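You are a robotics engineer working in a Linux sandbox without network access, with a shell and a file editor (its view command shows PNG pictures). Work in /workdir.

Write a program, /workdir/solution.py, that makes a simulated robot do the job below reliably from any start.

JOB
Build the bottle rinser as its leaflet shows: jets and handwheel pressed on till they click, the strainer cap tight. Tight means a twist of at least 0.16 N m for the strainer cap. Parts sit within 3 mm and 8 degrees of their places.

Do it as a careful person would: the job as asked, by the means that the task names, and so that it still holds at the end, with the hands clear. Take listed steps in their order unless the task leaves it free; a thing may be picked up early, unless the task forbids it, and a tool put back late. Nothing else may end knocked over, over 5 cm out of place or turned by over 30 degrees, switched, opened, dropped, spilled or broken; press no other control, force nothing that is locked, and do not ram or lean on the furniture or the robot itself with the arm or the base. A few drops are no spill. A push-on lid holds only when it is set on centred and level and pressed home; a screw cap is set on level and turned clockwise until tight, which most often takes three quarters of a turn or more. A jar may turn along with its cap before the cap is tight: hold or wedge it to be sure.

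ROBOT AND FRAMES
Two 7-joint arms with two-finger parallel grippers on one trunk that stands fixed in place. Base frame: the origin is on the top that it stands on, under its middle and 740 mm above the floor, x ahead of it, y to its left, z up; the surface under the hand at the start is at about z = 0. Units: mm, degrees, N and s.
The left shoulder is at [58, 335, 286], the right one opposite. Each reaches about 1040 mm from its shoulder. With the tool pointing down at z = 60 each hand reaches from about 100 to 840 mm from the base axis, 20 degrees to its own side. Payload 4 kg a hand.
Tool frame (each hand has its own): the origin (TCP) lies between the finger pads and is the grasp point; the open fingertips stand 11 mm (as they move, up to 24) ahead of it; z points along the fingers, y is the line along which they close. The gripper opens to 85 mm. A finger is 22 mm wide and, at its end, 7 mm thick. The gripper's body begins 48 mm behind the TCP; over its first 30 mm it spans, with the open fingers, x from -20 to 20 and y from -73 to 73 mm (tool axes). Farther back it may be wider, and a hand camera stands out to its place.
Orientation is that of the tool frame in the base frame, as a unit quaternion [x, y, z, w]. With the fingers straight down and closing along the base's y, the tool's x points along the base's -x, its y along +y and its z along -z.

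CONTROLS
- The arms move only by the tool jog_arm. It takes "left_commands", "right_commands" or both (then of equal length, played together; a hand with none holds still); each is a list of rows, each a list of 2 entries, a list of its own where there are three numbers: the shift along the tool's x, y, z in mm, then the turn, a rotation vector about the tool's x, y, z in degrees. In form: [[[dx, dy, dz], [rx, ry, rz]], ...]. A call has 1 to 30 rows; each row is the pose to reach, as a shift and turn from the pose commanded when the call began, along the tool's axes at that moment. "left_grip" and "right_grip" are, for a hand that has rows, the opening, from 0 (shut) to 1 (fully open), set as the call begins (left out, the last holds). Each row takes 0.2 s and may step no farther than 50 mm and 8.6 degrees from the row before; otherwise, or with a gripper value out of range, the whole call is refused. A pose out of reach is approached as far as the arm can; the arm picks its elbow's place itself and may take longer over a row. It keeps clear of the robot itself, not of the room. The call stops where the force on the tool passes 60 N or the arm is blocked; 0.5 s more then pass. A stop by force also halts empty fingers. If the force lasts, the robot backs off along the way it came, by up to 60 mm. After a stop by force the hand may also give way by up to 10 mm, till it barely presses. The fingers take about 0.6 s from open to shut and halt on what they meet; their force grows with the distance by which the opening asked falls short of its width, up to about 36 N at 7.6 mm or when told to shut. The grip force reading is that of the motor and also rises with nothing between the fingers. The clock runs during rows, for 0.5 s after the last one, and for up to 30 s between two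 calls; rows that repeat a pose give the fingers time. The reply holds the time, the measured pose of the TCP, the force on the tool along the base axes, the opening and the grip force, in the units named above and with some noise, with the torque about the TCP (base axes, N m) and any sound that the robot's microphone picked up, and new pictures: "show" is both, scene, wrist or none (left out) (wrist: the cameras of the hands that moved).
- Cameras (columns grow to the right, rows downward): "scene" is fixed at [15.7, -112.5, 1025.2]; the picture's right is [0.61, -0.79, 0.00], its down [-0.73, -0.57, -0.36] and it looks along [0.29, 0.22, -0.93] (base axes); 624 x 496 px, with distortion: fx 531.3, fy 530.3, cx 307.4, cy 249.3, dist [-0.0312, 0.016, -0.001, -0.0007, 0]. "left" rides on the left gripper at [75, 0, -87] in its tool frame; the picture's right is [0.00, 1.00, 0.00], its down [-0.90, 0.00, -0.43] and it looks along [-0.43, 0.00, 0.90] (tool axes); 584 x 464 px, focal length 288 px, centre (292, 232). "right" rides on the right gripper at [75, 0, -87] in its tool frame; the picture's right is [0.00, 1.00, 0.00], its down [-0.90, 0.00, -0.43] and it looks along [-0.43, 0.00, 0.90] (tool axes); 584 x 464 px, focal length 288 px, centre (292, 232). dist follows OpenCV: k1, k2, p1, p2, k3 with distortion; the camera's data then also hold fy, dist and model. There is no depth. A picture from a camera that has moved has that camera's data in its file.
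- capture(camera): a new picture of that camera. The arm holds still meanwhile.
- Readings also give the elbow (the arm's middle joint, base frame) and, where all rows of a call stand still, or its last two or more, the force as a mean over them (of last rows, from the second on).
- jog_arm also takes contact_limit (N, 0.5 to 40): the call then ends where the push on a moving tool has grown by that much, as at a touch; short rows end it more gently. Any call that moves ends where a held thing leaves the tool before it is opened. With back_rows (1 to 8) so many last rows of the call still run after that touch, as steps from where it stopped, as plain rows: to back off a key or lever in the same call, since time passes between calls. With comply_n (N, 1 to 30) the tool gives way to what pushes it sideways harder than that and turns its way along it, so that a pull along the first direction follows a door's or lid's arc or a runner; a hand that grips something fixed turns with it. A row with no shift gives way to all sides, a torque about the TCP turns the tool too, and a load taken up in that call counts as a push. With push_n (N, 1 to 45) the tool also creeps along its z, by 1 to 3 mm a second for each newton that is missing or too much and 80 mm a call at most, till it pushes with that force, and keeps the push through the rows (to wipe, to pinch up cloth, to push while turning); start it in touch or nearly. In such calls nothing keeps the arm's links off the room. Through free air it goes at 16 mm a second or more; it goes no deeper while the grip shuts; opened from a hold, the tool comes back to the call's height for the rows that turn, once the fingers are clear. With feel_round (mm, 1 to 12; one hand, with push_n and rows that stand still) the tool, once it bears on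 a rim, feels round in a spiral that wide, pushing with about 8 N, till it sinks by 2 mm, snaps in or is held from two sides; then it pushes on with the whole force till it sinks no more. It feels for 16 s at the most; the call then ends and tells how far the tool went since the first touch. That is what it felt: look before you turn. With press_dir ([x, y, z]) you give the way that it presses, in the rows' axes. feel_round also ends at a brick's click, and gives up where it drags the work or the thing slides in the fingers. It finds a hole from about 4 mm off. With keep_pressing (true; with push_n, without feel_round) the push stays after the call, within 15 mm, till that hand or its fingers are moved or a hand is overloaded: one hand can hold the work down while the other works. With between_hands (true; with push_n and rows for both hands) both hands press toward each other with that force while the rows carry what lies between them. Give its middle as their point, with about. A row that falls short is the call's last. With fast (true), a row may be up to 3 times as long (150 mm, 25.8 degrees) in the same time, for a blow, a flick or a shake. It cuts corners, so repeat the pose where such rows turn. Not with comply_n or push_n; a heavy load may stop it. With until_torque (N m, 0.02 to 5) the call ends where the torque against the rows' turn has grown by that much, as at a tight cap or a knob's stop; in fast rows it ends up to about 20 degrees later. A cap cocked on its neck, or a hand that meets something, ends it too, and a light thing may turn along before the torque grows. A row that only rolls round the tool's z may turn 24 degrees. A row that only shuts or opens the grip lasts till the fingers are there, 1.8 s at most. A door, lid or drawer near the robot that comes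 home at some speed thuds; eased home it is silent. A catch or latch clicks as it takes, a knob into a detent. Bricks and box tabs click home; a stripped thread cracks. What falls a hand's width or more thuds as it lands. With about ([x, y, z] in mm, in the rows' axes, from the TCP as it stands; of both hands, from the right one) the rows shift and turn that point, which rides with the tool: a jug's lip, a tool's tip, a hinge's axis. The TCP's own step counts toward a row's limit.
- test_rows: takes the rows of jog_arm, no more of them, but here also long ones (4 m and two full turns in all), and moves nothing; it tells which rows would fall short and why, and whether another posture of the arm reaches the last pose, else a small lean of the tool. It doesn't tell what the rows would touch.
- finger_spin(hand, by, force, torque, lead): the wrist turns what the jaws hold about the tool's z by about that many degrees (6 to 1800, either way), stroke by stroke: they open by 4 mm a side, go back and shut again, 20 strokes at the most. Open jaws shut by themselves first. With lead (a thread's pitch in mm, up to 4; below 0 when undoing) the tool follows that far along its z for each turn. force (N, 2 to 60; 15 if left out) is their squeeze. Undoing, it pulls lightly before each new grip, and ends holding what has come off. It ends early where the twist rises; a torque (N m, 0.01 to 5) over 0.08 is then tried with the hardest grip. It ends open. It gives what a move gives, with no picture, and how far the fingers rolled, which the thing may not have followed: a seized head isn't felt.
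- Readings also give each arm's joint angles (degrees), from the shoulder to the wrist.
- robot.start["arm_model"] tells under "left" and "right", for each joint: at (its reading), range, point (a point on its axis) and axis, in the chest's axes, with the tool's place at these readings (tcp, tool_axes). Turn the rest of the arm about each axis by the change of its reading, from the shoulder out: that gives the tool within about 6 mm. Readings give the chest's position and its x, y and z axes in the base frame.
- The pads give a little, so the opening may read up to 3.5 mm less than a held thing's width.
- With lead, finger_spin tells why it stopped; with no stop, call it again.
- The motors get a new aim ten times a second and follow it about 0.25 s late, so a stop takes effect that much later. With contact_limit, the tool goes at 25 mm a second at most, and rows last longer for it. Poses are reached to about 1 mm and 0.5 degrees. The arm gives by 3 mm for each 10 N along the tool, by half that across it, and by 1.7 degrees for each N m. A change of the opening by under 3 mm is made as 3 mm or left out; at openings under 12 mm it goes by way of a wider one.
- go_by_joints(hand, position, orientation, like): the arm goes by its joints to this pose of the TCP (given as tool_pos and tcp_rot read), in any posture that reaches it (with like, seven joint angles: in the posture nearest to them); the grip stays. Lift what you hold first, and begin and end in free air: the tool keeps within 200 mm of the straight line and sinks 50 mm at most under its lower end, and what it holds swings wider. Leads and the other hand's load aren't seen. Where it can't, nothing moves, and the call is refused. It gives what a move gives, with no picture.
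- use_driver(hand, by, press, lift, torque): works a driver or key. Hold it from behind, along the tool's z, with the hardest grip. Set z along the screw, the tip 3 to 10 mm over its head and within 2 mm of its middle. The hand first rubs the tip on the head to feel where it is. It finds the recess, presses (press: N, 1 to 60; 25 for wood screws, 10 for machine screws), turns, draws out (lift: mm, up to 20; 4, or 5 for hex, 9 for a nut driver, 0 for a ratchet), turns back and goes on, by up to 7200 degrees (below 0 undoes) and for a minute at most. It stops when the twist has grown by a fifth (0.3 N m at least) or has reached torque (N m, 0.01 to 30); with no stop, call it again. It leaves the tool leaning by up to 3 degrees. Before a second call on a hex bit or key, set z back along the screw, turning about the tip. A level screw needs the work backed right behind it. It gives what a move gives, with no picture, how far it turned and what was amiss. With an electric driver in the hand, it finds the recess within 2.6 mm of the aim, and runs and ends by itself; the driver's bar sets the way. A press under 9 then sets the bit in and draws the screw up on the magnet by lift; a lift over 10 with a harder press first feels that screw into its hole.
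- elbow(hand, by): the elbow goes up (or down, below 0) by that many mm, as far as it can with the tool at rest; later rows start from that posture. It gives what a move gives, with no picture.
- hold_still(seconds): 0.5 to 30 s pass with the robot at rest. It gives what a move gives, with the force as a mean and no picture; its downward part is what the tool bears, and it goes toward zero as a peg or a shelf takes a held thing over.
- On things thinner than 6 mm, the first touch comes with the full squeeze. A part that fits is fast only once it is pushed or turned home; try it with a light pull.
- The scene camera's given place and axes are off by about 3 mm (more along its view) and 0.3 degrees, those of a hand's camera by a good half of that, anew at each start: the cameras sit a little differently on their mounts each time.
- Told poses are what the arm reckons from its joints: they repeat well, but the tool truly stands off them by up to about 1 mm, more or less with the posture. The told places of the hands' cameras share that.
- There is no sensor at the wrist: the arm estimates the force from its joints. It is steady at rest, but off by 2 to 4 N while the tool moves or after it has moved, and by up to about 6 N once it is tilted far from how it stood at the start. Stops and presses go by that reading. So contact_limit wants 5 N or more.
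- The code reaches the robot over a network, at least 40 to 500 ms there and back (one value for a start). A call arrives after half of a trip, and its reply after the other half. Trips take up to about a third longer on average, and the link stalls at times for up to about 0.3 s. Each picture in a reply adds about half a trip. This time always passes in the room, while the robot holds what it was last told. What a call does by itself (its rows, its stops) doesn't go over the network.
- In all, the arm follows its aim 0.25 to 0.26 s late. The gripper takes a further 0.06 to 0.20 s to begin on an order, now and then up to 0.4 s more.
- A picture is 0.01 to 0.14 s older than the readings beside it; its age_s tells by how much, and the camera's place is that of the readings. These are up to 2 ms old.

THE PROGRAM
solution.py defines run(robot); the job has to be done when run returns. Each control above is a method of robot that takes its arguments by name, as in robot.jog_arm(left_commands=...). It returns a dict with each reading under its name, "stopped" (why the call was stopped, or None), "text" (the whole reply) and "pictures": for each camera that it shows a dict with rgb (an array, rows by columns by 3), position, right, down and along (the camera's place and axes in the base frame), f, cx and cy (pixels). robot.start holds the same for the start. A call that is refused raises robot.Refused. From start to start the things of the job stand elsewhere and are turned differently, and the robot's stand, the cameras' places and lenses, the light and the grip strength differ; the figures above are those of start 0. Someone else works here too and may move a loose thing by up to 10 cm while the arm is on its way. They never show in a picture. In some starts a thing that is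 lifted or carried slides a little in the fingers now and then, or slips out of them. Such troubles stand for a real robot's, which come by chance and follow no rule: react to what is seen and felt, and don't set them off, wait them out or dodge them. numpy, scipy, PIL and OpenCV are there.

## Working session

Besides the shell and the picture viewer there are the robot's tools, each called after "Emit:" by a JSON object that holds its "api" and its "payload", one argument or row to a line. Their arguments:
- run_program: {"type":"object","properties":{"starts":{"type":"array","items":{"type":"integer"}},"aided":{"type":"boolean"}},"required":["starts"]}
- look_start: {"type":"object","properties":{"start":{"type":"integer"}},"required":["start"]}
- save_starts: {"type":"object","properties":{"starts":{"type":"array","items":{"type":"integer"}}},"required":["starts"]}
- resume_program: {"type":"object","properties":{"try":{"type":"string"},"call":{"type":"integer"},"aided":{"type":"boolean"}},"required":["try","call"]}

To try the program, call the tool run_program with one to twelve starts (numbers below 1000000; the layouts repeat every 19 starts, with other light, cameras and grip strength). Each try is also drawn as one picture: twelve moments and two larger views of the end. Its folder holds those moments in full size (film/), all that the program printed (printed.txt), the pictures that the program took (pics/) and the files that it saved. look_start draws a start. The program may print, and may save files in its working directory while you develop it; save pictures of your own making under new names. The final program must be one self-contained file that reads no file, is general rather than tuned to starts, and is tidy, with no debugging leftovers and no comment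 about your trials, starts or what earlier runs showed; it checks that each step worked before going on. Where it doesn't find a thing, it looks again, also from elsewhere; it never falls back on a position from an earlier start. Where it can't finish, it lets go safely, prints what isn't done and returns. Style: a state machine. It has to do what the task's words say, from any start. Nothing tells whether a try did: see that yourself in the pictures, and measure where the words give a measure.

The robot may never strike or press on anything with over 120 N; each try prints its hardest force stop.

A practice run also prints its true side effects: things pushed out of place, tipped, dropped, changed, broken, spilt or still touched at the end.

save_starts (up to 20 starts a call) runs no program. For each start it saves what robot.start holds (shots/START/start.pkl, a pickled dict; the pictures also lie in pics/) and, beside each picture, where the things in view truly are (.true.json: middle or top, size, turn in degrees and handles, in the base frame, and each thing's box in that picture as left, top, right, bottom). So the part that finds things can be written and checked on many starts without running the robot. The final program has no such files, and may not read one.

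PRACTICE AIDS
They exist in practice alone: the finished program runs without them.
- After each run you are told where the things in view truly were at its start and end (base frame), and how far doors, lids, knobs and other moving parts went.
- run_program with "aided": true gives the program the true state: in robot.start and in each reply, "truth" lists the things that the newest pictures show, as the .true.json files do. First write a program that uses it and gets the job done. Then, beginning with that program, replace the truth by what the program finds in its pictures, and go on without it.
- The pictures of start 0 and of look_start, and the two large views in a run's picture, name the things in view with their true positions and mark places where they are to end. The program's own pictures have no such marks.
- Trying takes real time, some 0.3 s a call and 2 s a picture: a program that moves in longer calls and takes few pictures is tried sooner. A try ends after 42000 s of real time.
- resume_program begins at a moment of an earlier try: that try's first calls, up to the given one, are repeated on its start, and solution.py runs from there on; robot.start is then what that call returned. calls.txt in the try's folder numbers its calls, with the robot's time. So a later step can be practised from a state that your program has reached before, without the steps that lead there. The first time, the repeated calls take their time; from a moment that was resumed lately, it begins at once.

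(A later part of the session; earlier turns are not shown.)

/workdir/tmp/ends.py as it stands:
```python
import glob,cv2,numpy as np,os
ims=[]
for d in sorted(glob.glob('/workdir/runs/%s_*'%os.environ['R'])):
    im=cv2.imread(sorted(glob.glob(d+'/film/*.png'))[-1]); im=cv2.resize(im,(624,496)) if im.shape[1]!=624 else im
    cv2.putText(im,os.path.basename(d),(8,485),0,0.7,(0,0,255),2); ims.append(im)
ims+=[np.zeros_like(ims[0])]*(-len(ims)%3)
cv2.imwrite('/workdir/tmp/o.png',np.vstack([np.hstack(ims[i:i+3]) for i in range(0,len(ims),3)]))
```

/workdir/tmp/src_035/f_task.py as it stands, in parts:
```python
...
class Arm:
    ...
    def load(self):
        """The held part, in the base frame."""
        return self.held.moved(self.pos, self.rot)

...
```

View /workdir/tmp/o.png

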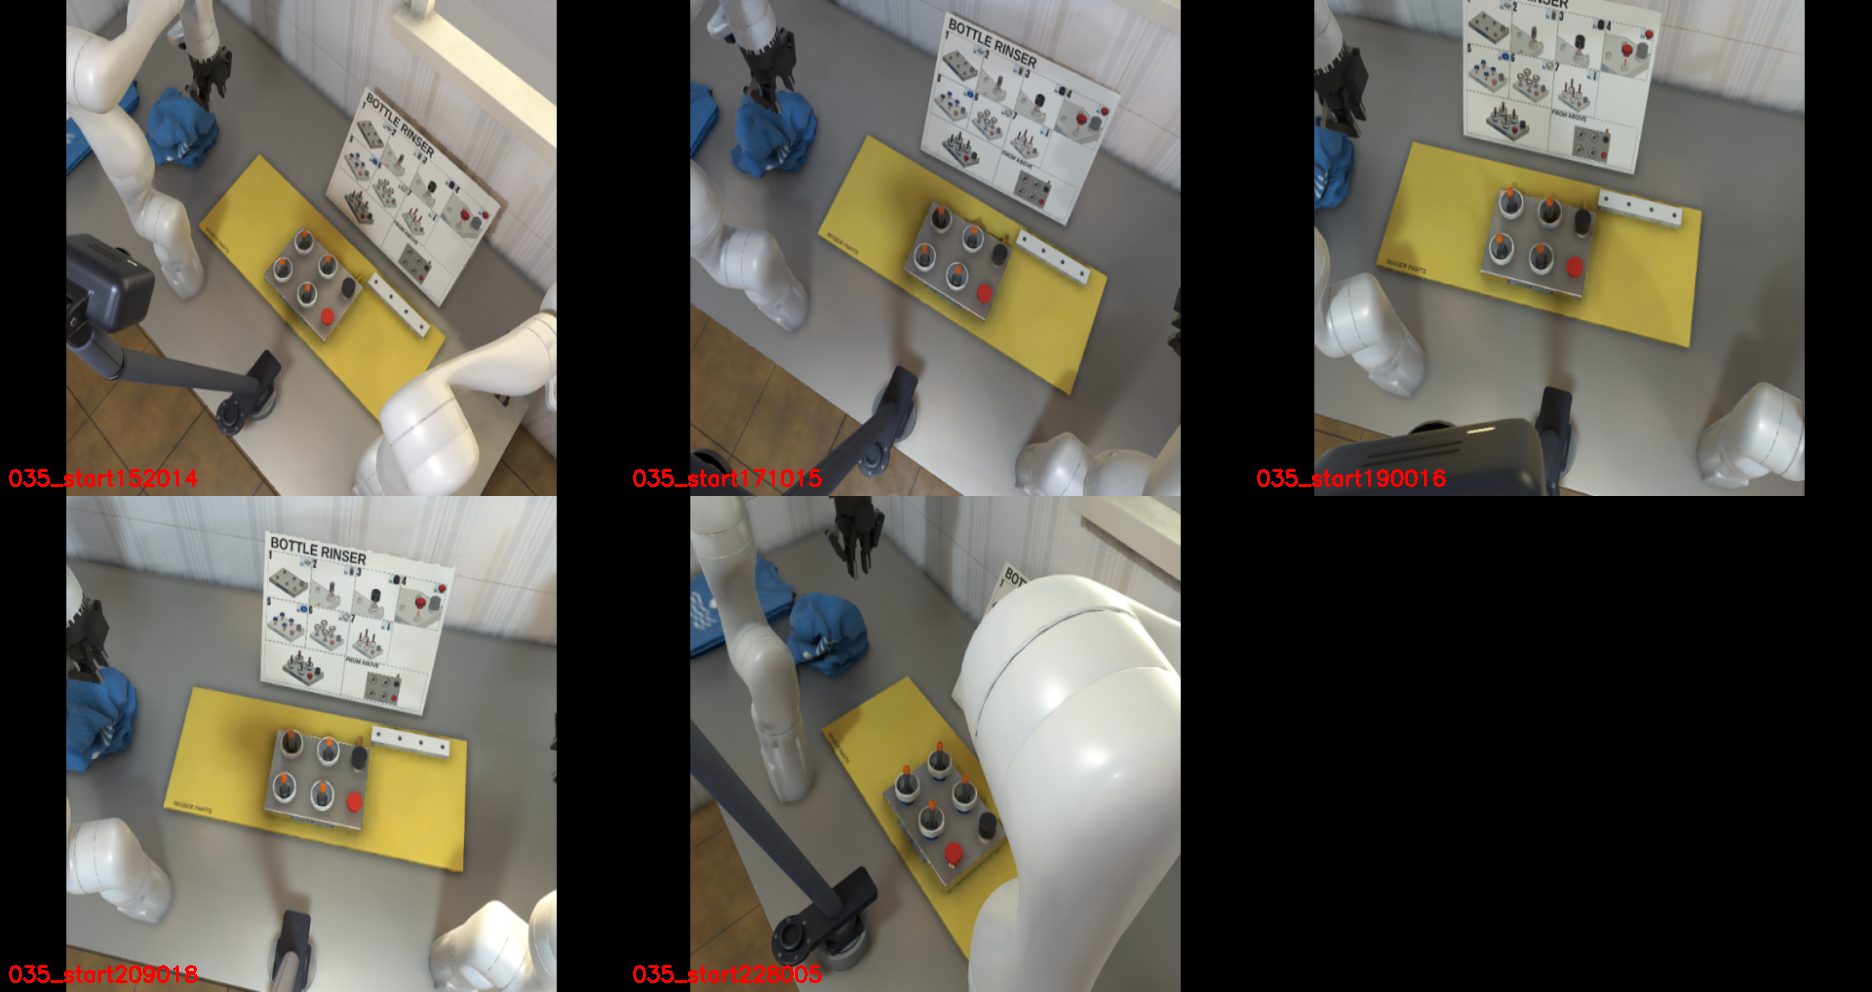

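Emit:
{"api": "run_program", "payload": {
  "starts": [247001,266004,285006,304008,323009]
}}

```text
start 247001: the program ran to its end; ended at 1748 s after 825 calls; force stops 0; side effects: none; picture: runs/036_start247001/film.png
truly, at the start (base frame, mm): cup seal middle [262.0, 280.0, 17.0], turned -81.0 degrees; neck cone middle [218.0, 378.0, 14.0], turned -129.0 degrees; cup seal middle [76.0, 185.0, 5.0], turned 92.0 degrees; neck cone middle [295.0, 173.0, 26.0], turned -90.0 degrees; cup seal middle [329.0, 339.0, 17.0], turned 4.0 degrees; neck cone middle [424.0, 287.0, 26.0], turned -93.0 degrees; cup seal middle [307.0, -162.0, 17.0], turned -90.0 degrees; neck cone middle [380.0, 173.0, 26.0], turned -90.0 degrees; mesh strainer middle [233.0, -176.0, 29.0], turned 85.0 degrees; spray jet middle [359.0, -172.0, 22.0], turned 142.0 degrees; spray jet middle [407.0, -37.0, 22.0], turned 150.0 degrees; spray jet middle [355.0, -237.0, 22.0], turned 130.0 degrees; spray jet middle [276.0, -297.0, 22.0], turned -141.0 degrees; strainer cap middle [274.0, -377.0, 17.0], turned -3.0 degrees; valve handwheel middle [185.0, -220.0, 23.0], turned -13.0 degrees; rinser leaflet middle [560.0, -95.0, 133.0], turned -87.0 degrees
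truly, at the end (base frame, mm): cup seal middle [234.0, -16.0, 43.0], turned -141.0 degrees; neck cone middle [234.0, 70.0, 61.0], turned -121.0 degrees; neck cone middle [234.0, -16.0, 61.0], turned -120.0 degrees; neck cone middle [320.0, -16.0, 61.0], turned -153.0 degrees; neck cone middle [320.0, 70.0, 61.0], turned 0.0 degrees; spray jet middle [234.0, 70.0, 81.0], turned 150.0 degrees; spray jet middle [232.0, -15.0, 81.0], turned -82.0 degrees; spray jet middle [320.0, -16.0, 81.0], turned 163.0 degrees; spray jet middle [320.0, 70.0, 81.0], turned 143.0 degrees; strainer cap middle [322.0, -88.0, 64.0], turned -104.0 degrees; valve handwheel middle [235.0, -88.0, 59.0], turned 96.0 degrees; blue work t-shirt middle [305.0, 568.0, 44.0], its own corners (two of the hem, then the upper outer ends) [[399.0, 577.0, 5.0], [294.0, 548.0, 2.0], [385.0, 697.0, 12.0], [374.0, 508.0, 1.0]], the middle of its top edge [194.0, 600.0, 5.0], 12% lying open
pick: the handwheel isn't where it was
pick: the jet isn't in the fingers
carry: stopped (left hand): the held thing left the tool; the commanded pose is now the measured one
recover: the jet isn't in the fingers
1 x strainer: home; 1 x cap: tight; 1 x handwheel: fastened, but not seen to be home; 4 x seal: home; 4 x cone: home; 4 x jet: clicked home

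start 266004: the program ran to its end; ended at 1312 s after 627 calls; force stops 0; side effects: none; picture: runs/036_start266004/film.png
truly, at the start (base frame, mm): cup seal middle [212.0, 293.0, 14.0], turned -103.0 degrees; neck cone middle [321.0, 254.0, 26.0], turned 167.0 degrees; cup seal middle [272.0, 339.0, 17.0], turned 131.0 degrees; neck cone middle [345.0, 173.0, 26.0], turned -90.0 degrees; cup seal middle [241.0, 193.0, 17.0], turned 140.0 degrees; neck cone middle [459.0, 288.0, 26.0], turned -128.0 degrees; cup seal middle [357.0, -162.0, 17.0], turned -90.0 degrees; neck cone middle [453.0, 188.0, 26.0], turned -5.0 degrees; mesh strainer middle [245.0, -180.0, 29.0], turned -57.0 degrees; spray jet middle [487.0, 78.0, 17.0], turned 50.0 degrees; spray jet middle [403.0, -174.0, 22.0], turned -159.0 degrees; spray jet middle [372.0, -398.0, 10.0], turned 124.0 degrees; spray jet middle [430.0, -358.0, 16.0], turned -97.0 degrees; strainer cap middle [362.0, -248.0, 26.0], turned 16.0 degrees; valve handwheel middle [179.0, -125.0, 11.0], turned 68.0 degrees; rinser leaflet middle [633.0, -24.0, 133.0], turned -90.0 degrees
truly, at the end (base frame, mm): neck cone middle [370.0, -16.0, 61.0], turned 125.0 degrees; neck cone middle [284.0, 70.0, 61.0], turned -92.0 degrees; cup seal middle [284.0, -17.0, 43.0], turned 80.0 degrees; neck cone middle [370.0, 70.0, 61.0], turned -32.0 degrees; cup seal middle [371.0, 70.0, 43.0], turned -30.0 degrees; neck cone middle [284.0, -16.0, 61.0], turned -55.0 degrees; spray jet middle [370.0, -16.0, 81.0], turned 165.0 degrees; spray jet middle [370.0, 70.0, 81.0], turned 152.0 degrees; spray jet middle [284.0, -16.0, 80.0], turned 76.0 degrees; spray jet middle [284.0, 70.0, 80.0], turned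 161.0 degrees; strainer cap middle [372.0, -88.0, 64.0], turned 68.0 degrees; valve handwheel middle [285.0, -88.0, 59.0], turned 29.0 degrees; blue work t-shirt middle [355.0, 568.0, 44.0], its own corners (two of the hem, then the upper outer ends) [[449.0, 577.0, 5.0], [344.0, 548.0, 2.0], [435.0, 697.0, 12.0], [424.0, 508.0, 1.0]], the middle of its top edge [244.0, 600.0, 5.0], 12% lying open
1 x strainer: home; 1 x cap: tight; 1 x handwheel: clicked home; 4 x seal: home; 4 x cone: home; 4 x jet: clicked home

start 285006: the program ran to its end; ended at 1206 s after 597 calls; force stops 0; side effects: none; picture: runs/036_start285006/film.png
truly, at the start (base frame, mm): cup seal middle [263.0, 338.0, 17.0], turned -13.0 degrees; neck cone middle [198.0, 190.0, 20.0], turned -69.0 degrees; cup seal middle [358.0, 334.0, 17.0], turned 18.0 degrees; neck cone middle [331.0, 153.0, 26.0], turned -90.0 degrees; cup seal middle [62.0, 142.0, 5.0], turned -68.0 degrees; neck cone middle [461.0, 283.0, 26.0], turned 168.0 degrees; cup seal middle [357.0, -162.0, 17.0], turned -90.0 degrees; neck cone middle [444.0, 161.0, 26.0], turned 86.0 degrees; mesh strainer middle [300.0, -194.0, 29.0], turned 31.0 degrees; spray jet middle [500.0, 83.0, 10.0], turned 21.0 degrees; spray jet middle [406.0, -177.0, 22.0], turned 149.0 degrees; spray jet middle [350.0, -386.0, 10.0], turned -94.0 degrees; spray jet middle [395.0, -308.0, 22.0], turned 111.0 degrees; strainer cap middle [399.0, -237.0, 26.0], turned -7.0 degrees; valve handwheel middle [248.0, -216.0, 23.0], turned -72.0 degrees; rinser leaflet middle [622.0, -13.0, 133.0], turned -87.0 degrees
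truly, at the end (base frame, mm): cup seal middle [284.0, -16.0, 43.0], turned -22.0 degrees; neck cone middle [284.0, 70.0, 61.0], turned -35.0 degrees; neck cone middle [285.0, -16.0, 61.0], turned -45.0 degrees; cup seal middle [284.0, 70.0, 43.0], turned 13.0 degrees; neck cone middle [370.0, -16.0, 61.0], turned 149.0 degrees; cup seal middle [370.0, 70.0, 43.0], turned 19.0 degrees; neck cone middle [370.0, 70.0, 61.0], turned 106.0 degrees; spray jet middle [283.0, -16.0, 81.0], turned -103.0 degrees; spray jet middle [284.0, 70.0, 81.0], turned 162.0 degrees; spray jet middle [370.0, -16.0, 80.0], turned -12.0 degrees; spray jet middle [370.0, 70.0, 80.0], turned 163.0 degrees; strainer cap middle [372.0, -88.0, 64.0], turned 170.0 degrees; valve handwheel middle [285.0, -88.0, 59.0], turned 28.0 degrees; blue work t-shirt middle [355.0, 568.0, 44.0], its own corners (two of the hem, then the upper outer ends) [[449.0, 577.0, 5.0], [344.0, 548.0, 2.0], [435.0, 697.0, 12.0], [424.0, 508.0, 1.0]], the middle of its top edge [244.0, 600.0, 5.0], 12% lying open
1 x strainer: home; 1 x cap: tight; 1 x handwheel: clicked home; 4 x seal: home; 4 x cone: home; 4 x jet: clicked home

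start 304008: the program ran to its end; ended at 1361 s after 673 calls; force stops 1, the hardest at 60 N; side effects: none; picture: runs/036_start304008/film.png
truly, at the start (base frame, mm): cup seal middle [134.0, 222.0, 5.0], turned -140.0 degrees; neck cone middle [339.0, 295.0, 26.0], turned -60.0 degrees; cup seal middle [205.0, 179.0, 11.0], turned 16.0 degrees; neck cone middle [335.0, 212.0, 26.0], turned 94.0 degrees; cup seal middle [278.0, 225.0, 17.0], turned 180.0 degrees; neck cone middle [432.0, 328.0, 26.0], turned -123.0 degrees; cup seal middle [399.0, -222.0, 17.0], turned -72.0 degrees; neck cone middle [438.0, 215.0, 26.0], turned -175.0 degrees; mesh strainer middle [237.0, -294.0, 29.0], turned -23.0 degrees; spray jet middle [488.0, -60.0, 10.0], turned -161.0 degrees; spray jet middle [497.0, -204.0, 10.0], turned 9.0 degrees; spray jet middle [347.0, -238.0, 22.0], turned 70.0 degrees; spray jet middle [356.0, -325.0, 22.0], turned -166.0 degrees; strainer cap middle [408.0, -337.0, 26.0], turned -121.0 degrees; valve handwheel middle [298.0, -301.0, 23.0], turned -104.0 degrees; rinser leaflet middle [626.0, 10.0, 133.0], turned -89.0 degrees
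truly, at the end (base frame, mm): neck cone middle [284.0, 69.0, 61.0], turned -121.0 degrees; cup seal middle [284.0, -16.0, 43.0], turned 168.0 degrees; neck cone middle [285.0, -16.0, 61.0], turned 27.0 degrees; neck cone middle [370.0, 70.0, 61.0], turned -1.0 degrees; cup seal middle [370.0, 70.0, 43.0], turned 87.0 degrees; neck cone middle [371.0, -15.0, 61.0], turned 175.0 degrees; spray jet middle [370.0, -16.0, 81.0], turned 168.0 degrees; spray jet middle [284.0, 70.0, 81.0], turned -151.0 degrees; spray jet middle [284.0, -16.0, 81.0], turned 74.0 degrees; spray jet middle [370.0, 70.0, 80.0], turned -123.0 degrees; strainer cap middle [372.0, -88.0, 64.0], turned -119.0 degrees; valve handwheel middle [285.0, -88.0, 59.0], turned -110.0 degrees; blue work t-shirt middle [355.0, 568.0, 44.0], its own corners (two of the hem, then the upper outer ends) [[449.0, 577.0, 5.0], [344.0, 548.0, 2.0], [435.0, 697.0, 12.0], [424.0, 508.0, 1.0]], the middle of its top edge [244.0, 600.0, 5.0], 12% lying open
1 x strainer: home; 1 x cap: tight; 1 x handwheel: clicked home; 4 x seal: home; 4 x cone: home; 4 x jet: clicked home

start 323009: the program ran to its end; ended at 1288 s after 607 calls; force stops 0; side effects: none; picture: runs/036_start323009/film.png
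truly, at the start (base frame, mm): cup seal middle [131.0, 203.0, 5.0], turned -108.0 degrees; neck cone middle [261.0, 290.0, 26.0], turned 109.0 degrees; cup seal middle [223.0, 356.0, 12.0], turned -157.0 degrees; neck cone middle [368.0, 187.0, 26.0], turned 5.0 degrees; cup seal middle [348.0, 334.0, 17.0], turned -161.0 degrees; neck cone middle [457.0, 273.0, 26.0], turned -89.0 degrees; cup seal middle [361.0, -171.0, 17.0], turned -146.0 degrees; neck cone middle [455.0, 176.0, 26.0], turned -98.0 degrees; mesh strainer middle [275.0, -248.0, 29.0], turned -8.0 degrees; spray jet middle [445.0, -130.0, 57.0], turned -90.0 degrees; spray jet middle [494.0, -68.0, 16.0], turned 47.0 degrees; spray jet middle [431.0, -324.0, 22.0], turned -164.0 degrees; spray jet middle [350.0, -317.0, 22.0], turned -180.0 degrees; strainer cap middle [370.0, -251.0, 26.0], turned 8.0 degrees; valve handwheel middle [174.0, -133.0, 11.0], turned 78.0 degrees; rinser leaflet middle [627.0, -2.0, 133.0], turned -90.0 degrees
truly, at the end (base frame, mm): neck cone middle [284.0, -15.0, 61.0], turned 92.0 degrees; cup seal middle [284.0, -16.0, 43.0], turned 113.0 degrees; neck cone middle [370.0, -16.0, 61.0], turned 98.0 degrees; neck cone middle [284.0, 70.0, 61.0], turned -70.0 degrees; neck cone middle [370.0, 70.0, 61.0], turned 15.0 degrees; spray jet middle [370.0, 70.0, 80.0], turned 10.0 degrees; spray jet middle [284.0, -16.0, 81.0], turned -105.0 degrees; spray jet middle [284.0, 70.0, 80.0], turned 163.0 degrees; spray jet middle [370.0, -16.0, 81.0], turned 143.0 degrees; strainer cap middle [372.0, -88.0, 64.0], turned -78.0 degrees; valve handwheel middle [285.0, -88.0, 59.0], turned 38.0 degrees; blue work t-shirt middle [355.0, 568.0, 44.0], its own corners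 (two of the hem, then the upper outer ends) [[449.0, 577.0, 5.0], [344.0, 548.0, 2.0], [435.0, 697.0, 12.0], [424.0, 508.0, 1.0]], the middle of its top edge [244.0, 600.0, 5.0], 12% lying open
pick: the seal isn't where it was
1 x strainer: home; 1 x cap: tight; 1 x handwheel: clicked home; 4 x seal: home; 4 x cone: home; 4 x jet: clicked home
```

```bash
cd /workdir && R=036 python3 tmp/ends.py; head -5 runs/036_start247001/calls.txt | cut -c1-250; grep -n "finger_spin\|push_n" runs/036_start247001/calls.txt | cut -c1-200 | head -30; ls runs/036_start247001/pics | head -100 | tr '\n' ' '
```

```text
1 11.7 s go_by_joints
2 12.6 s jog_arm
3 25.6 s go_by_joints
4 25.9 s capture
5 29.0 s go_by_joints
119:119 385.6 s finger_spin
120:120 412.5 s finger_spin
000_left.json 000_left.png 000_right.json 000_right.png 000_scene.json 000_scene.png 006_left.json 006_left.png 008_left.json 008_left.png 011_left.json 011_left.png 013_left.json 013_left.png 016_left.json 016_left.png 018_left.json 018_left.png 021_left.json 021_left.png 023_left.json 023_left.png 028_right.json 028_right.png 031_right.json 031_right.png 033_right.json 033_right.png 036_right.json 036_right.png 038_right.json 038_right.png 041_right.json 041_right.png 043_right.json 043_right.png 046_right.json 046_right.png 049_right.json 049_right.png 052_right.json 052_right.png 055_right.json 055_right.png 059_right.json 059_right.png 062_right.json 062_right.png 066_left.json 066_left.png 068_left.json 068_left.png 071_left.json 071_left.png 075_left.json 075_left.png 077_left.json 077_left.png 081_right.json 081_right.png 083_right.json 083_right.png 087_right.json 087_right.png 093_right.json 093_right.png 096_right.json 096_right.png 098_right.json 098_right.png 104_right.json 104_right.png 107_right.json 107_right.png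 109_right.json 109_right.png 111_right.json 111_right.png 116_right.json 116_right.png 123_right.json 123_right.png 126_right.json 126_right.png 128_right.json 128_right.png 136_right.json 136_right.png 138_right.json 138_right.png 142_right.json 142_right.png 152_right.json 152_right.png 154_right.json 154_right.png 156_right.json 156_right.png 158_right.json 158_right.png 
```

View /workdir/tmp/o.png

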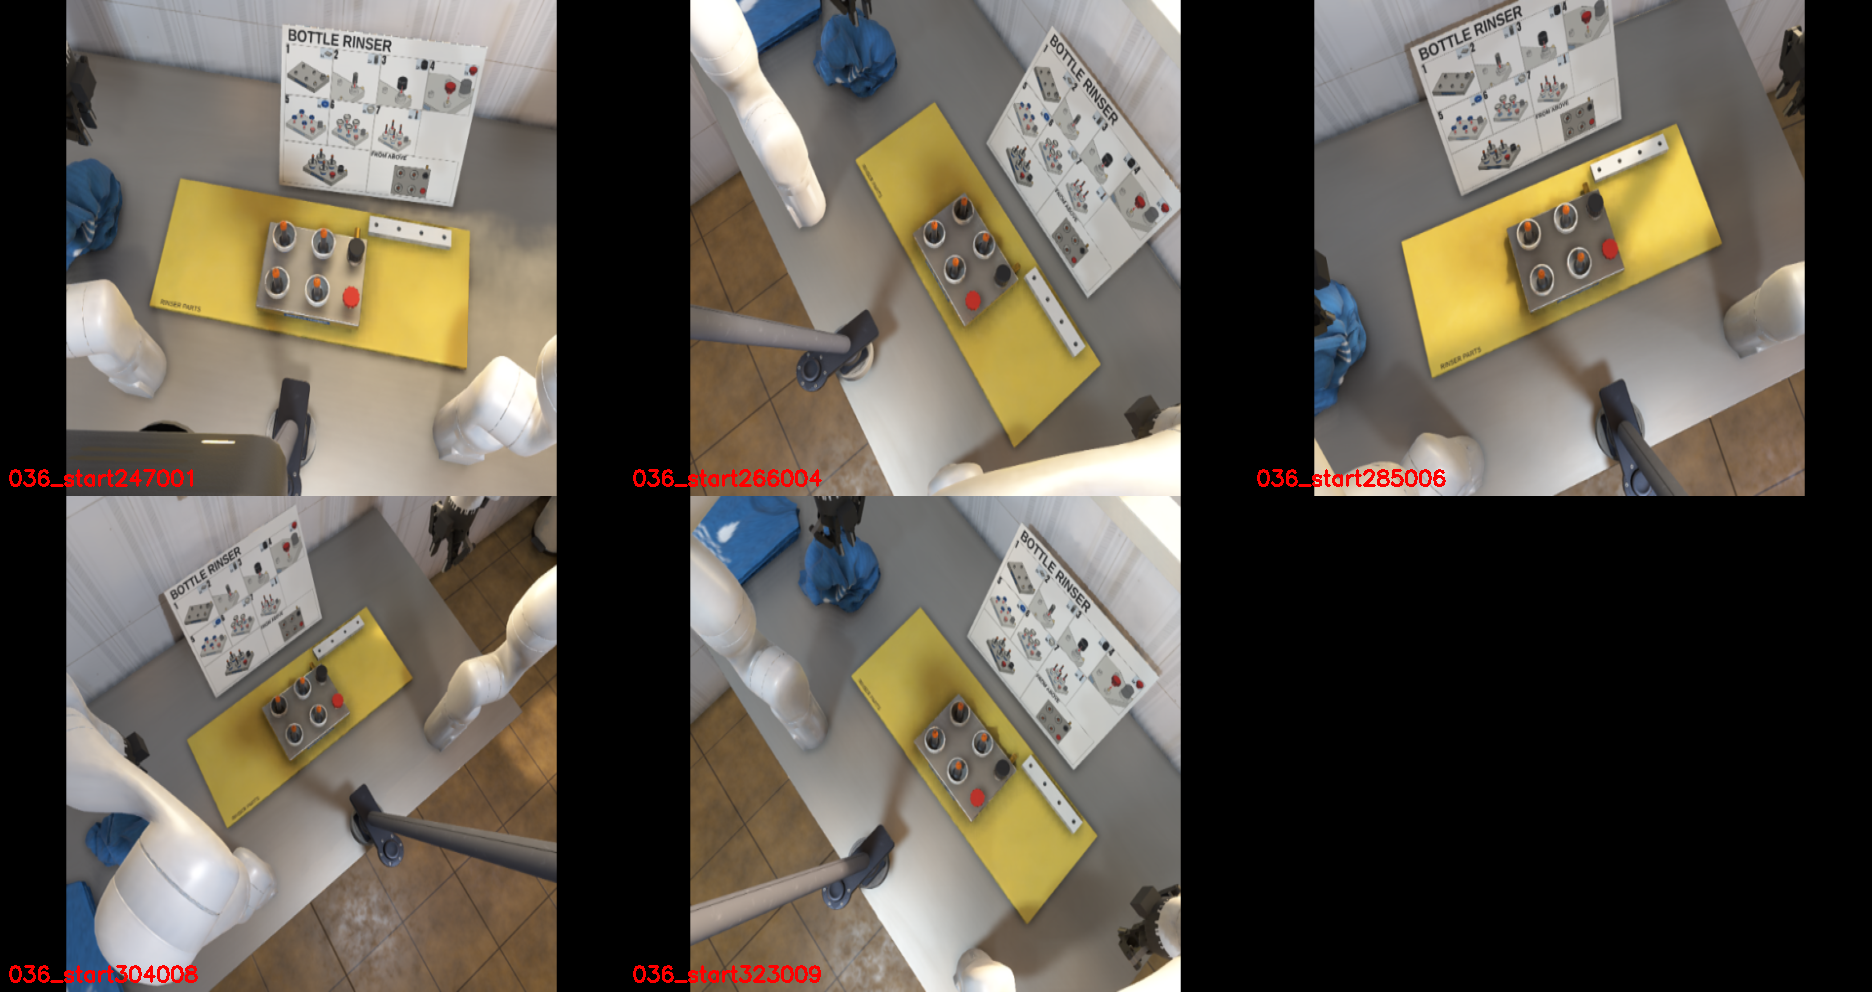

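```bash
cd /workdir && ls runs/036_start247001/pics/*.png | xargs -n1 basename | sed -n 44,85p | tr '\n' ' '; python3 - <<'EOF'
import cv2,glob,numpy as np,os
fs=sorted(glob.glob('/workdir/runs/036_start247001/pics/*.png'))
fs=[f for f in fs if 175<=int(os.path.basename(f)[:3])<=260][:20]
ims=[]
for f in fs:
    im=cv2.resize(cv2.imread(f),(380,302)); cv2.putText(im,os.path.basename(f),(5,295),0,0.6,(0,0,255),2); ims.append(im)
ims+=[np.zeros_like(ims[0])]*(-len(ims)%5)
cv2.imwrite('/workdir/tmp/o.png',np.vstack([np.hstack(ims[i:i+5]) for i in range(0,len(ims),5)]))
EOF
```

```text
136_right.png 138_right.png 142_right.png 152_right.png 154_right.png 156_right.png 158_right.png 161_right.png 165_right.png 167_right.png 169_right.png 171_right.png 174_right.png 180_right.png 183_right.png 185_right.png 196_right.png 199_right.png 202_right.png 216_right.png 218_right.png 221_right.png 235_right.png 237_right.png 240_right.png 254_right.png 256_right.png 259_right.png 273_right.png 275_right.png 277_right.png 279_right.png 282_right.png 289_right.png 292_right.png 294_right.png 300_right.png 302_right.png 305_right.png 313_right.png 315_right.png 318_left.png 
```

View /workdir/tmp/o.png

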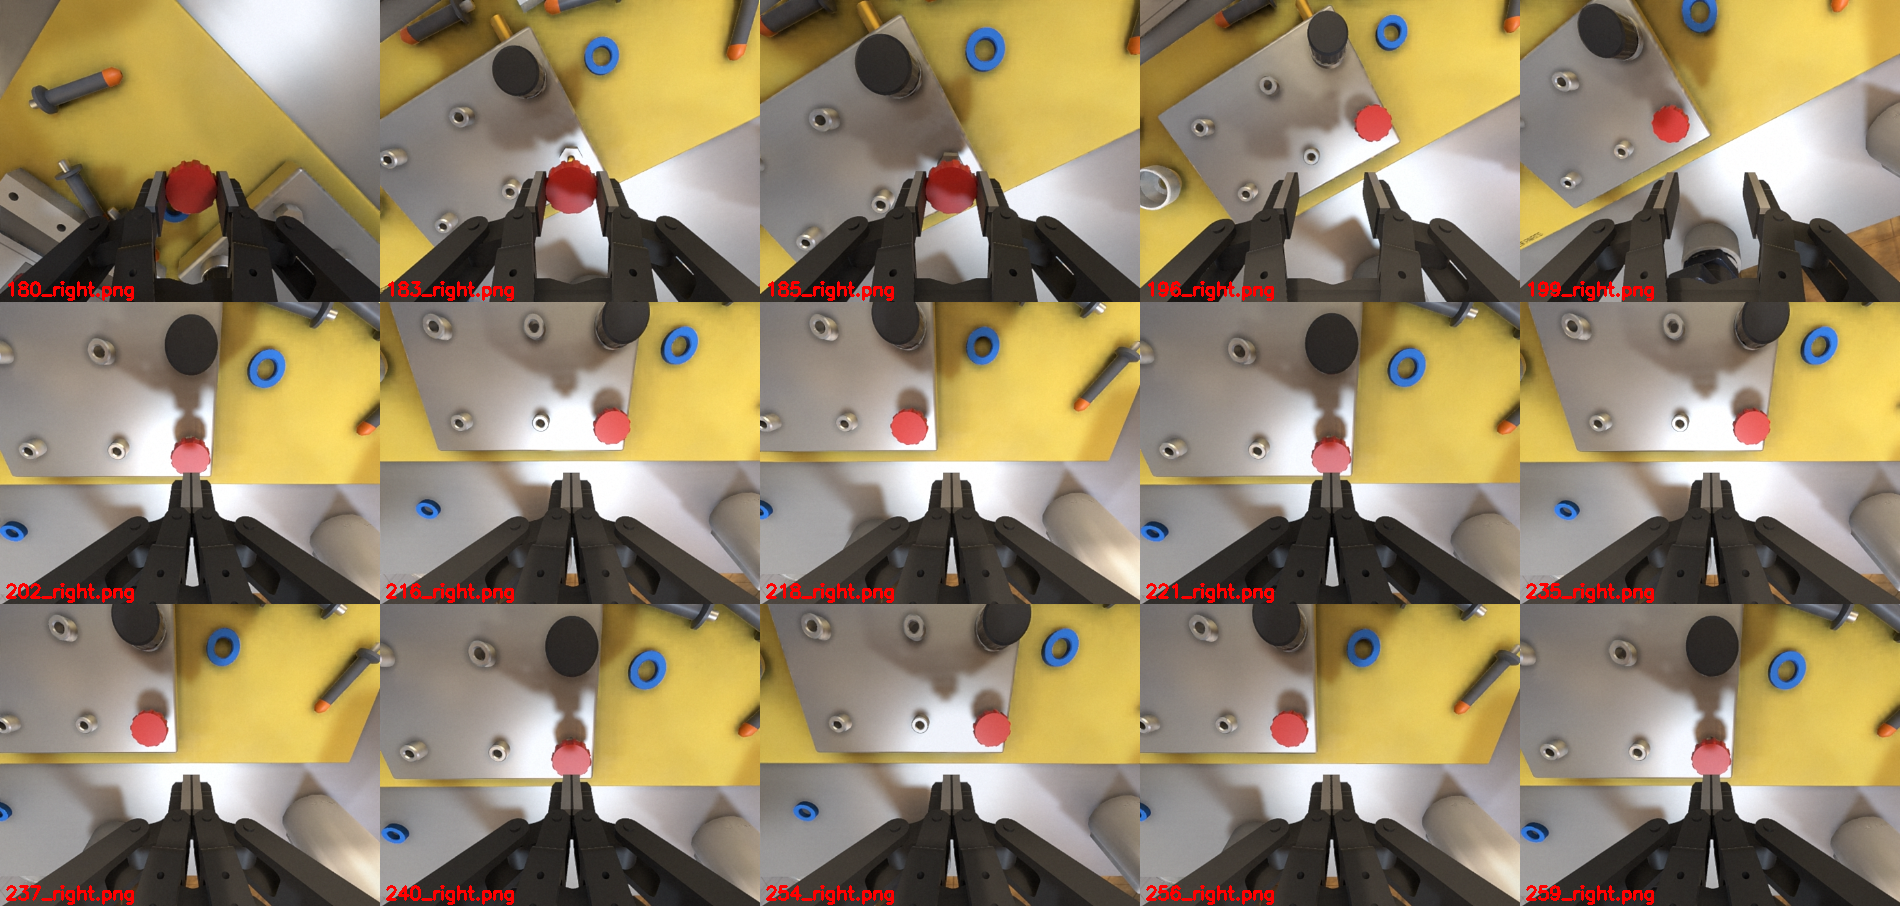

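```bash
cd /workdir && grep -v "s go_by_joints$\|s jog_arm$\|s capture$" runs/036_start304008/calls.txt | head; cat runs/036_start304008/pics/081_*.json 2>/dev/null | head -c 400; python3 - <<'EOF'
import cv2,glob,numpy as np,os,json,re
H={'152014':(322,-38),'171015':(372,-88),'190016':(372,12),'209018':(372,-88),'228005':(322,-38),'247001':(322,-88),'266004':(372,-88),'285006':(372,-88),'304008':(372,-88),'323009':(372,-88)}
rows=[]
for d in sorted(glob.glob('/workdir/runs/03[56]_*')):
    n=d.split('start')[1]; p=np.array([*H[n],64.])
    spin=int(next(l for l in open(d+'/calls.txt') if 'finger_spin' in l).split()[0])
    ims=[]
    for f in sorted(glob.glob(d+'/pics/*.json')):
        k=int(os.path.basename(f).split('_')[0])
        if not spin-60<k<spin or 'scene' in f: continue
        j=json.load(open(f)); j=j.get('camera',j) if isinstance(j.get('camera'),dict) else j
        v=p-np.array(j['position']); z=v@j['along']
        if not 60<z<135: continue
        u=j['cx']+j['f']*(v@j['right'])/z; w=j['cy']+j['f']*(v@j['down'])/z
        if not(50<u<534 and 50<w<414): continue
        im=cv2.resize(cv2.getRectSubPix(cv2.imread(f[:-4]+'png'),(130,130),(u,w)),(160,160))
        cv2.putText(im,'%s/%d'%(n,k),(2,155),0,0.45,(0,0,255),1); ims.append(im)
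    ims=ims[:4]; ims+=[np.zeros((160,160,3),np.uint8)]*(4-len(ims)); rows.append(np.hstack(ims))
cv2.imwrite('/workdir/tmp/o.png',np.hstack([np.vstack(rows[:5]),np.vstack(rows[5:])]))
EOF
```

```text
117 340.6 s finger_spin
118 367.5 s finger_spin
{"position": [278.0, -301.3, 220.1], "right": [-1.0, 0.0019, 0.0017], "down": [0.0022, 0.9839, 0.179], "along": [-0.0013, 0.179, -0.9839], "f": 288.0, "cx": 292.0, "cy": 232.0, "age_s": 0.049}
```

View /workdir/tmp/o.png

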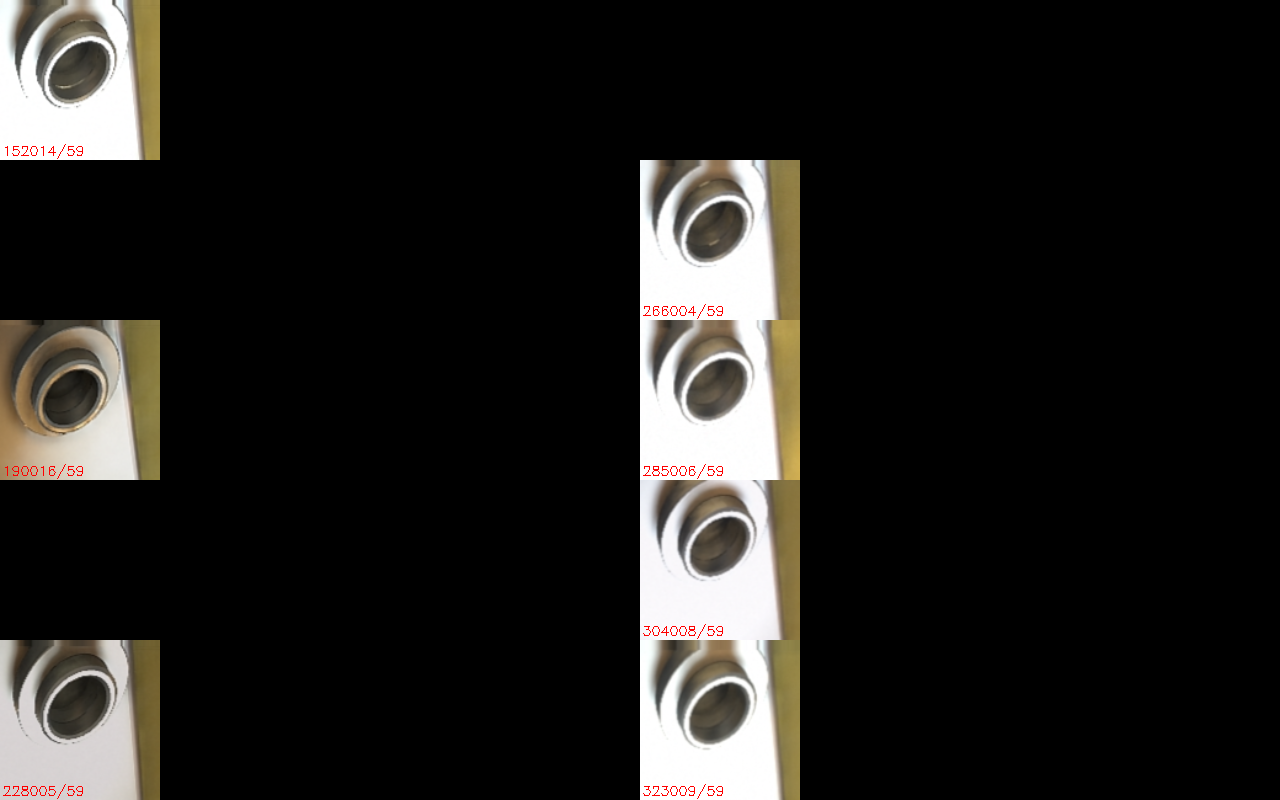

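```bash
cd /workdir && python3 - <<'EOF'
import cv2,glob,numpy as np,os,json,re
H={'152014':(322,-38),'171015':(372,-88),'190016':(372,12),'209018':(372,-88),'228005':(322,-38),'247001':(322,-88),'266004':(372,-88),'285006':(372,-88),'304008':(372,-88),'323009':(372,-88)}
rows=[]
for d in sorted(glob.glob('/workdir/runs/03[56]_*')):
    n=d.split('start')[1]; p=np.array([*H[n],64.])
    spin=int(next(l for l in open(d+'/calls.txt') if 'finger_spin' in l).split()[0])
    ims=[]
    for f in sorted(glob.glob(d+'/pics/*.json')):
        k=int(os.path.basename(f).split('_')[0])
        if not 80<k<spin+3 or 'scene' in f: continue
        j=json.load(open(f))
        v=p-np.array(j['position']); z=v@j['along']
        if not 60<z<260: continue
        u=j['cx']+j['f']*(v@j['right'])/z; w=j['cy']+j['f']*(v@j['down'])/z
        if not(30<u<554 and 30<w<434): continue
        im=cv2.resize(cv2.getRectSubPix(cv2.imread(f[:-4]+'png'),(100,100),(u,w)),(130,130))
        cv2.putText(im,'%s/%d'%(n,k),(2,126),0,0.45,(0,0,255),1); ims.append(im)
    ims=ims[-7:]; ims+=[np.zeros((130,130,3),np.uint8)]*(7-len(ims)); rows.append(np.hstack(ims))
cv2.imwrite('/workdir/tmp/o.png',np.hstack([np.vstack(rows[:5]),np.vstack(rows[5:])]))
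EOF
```

```text
(no output)
```

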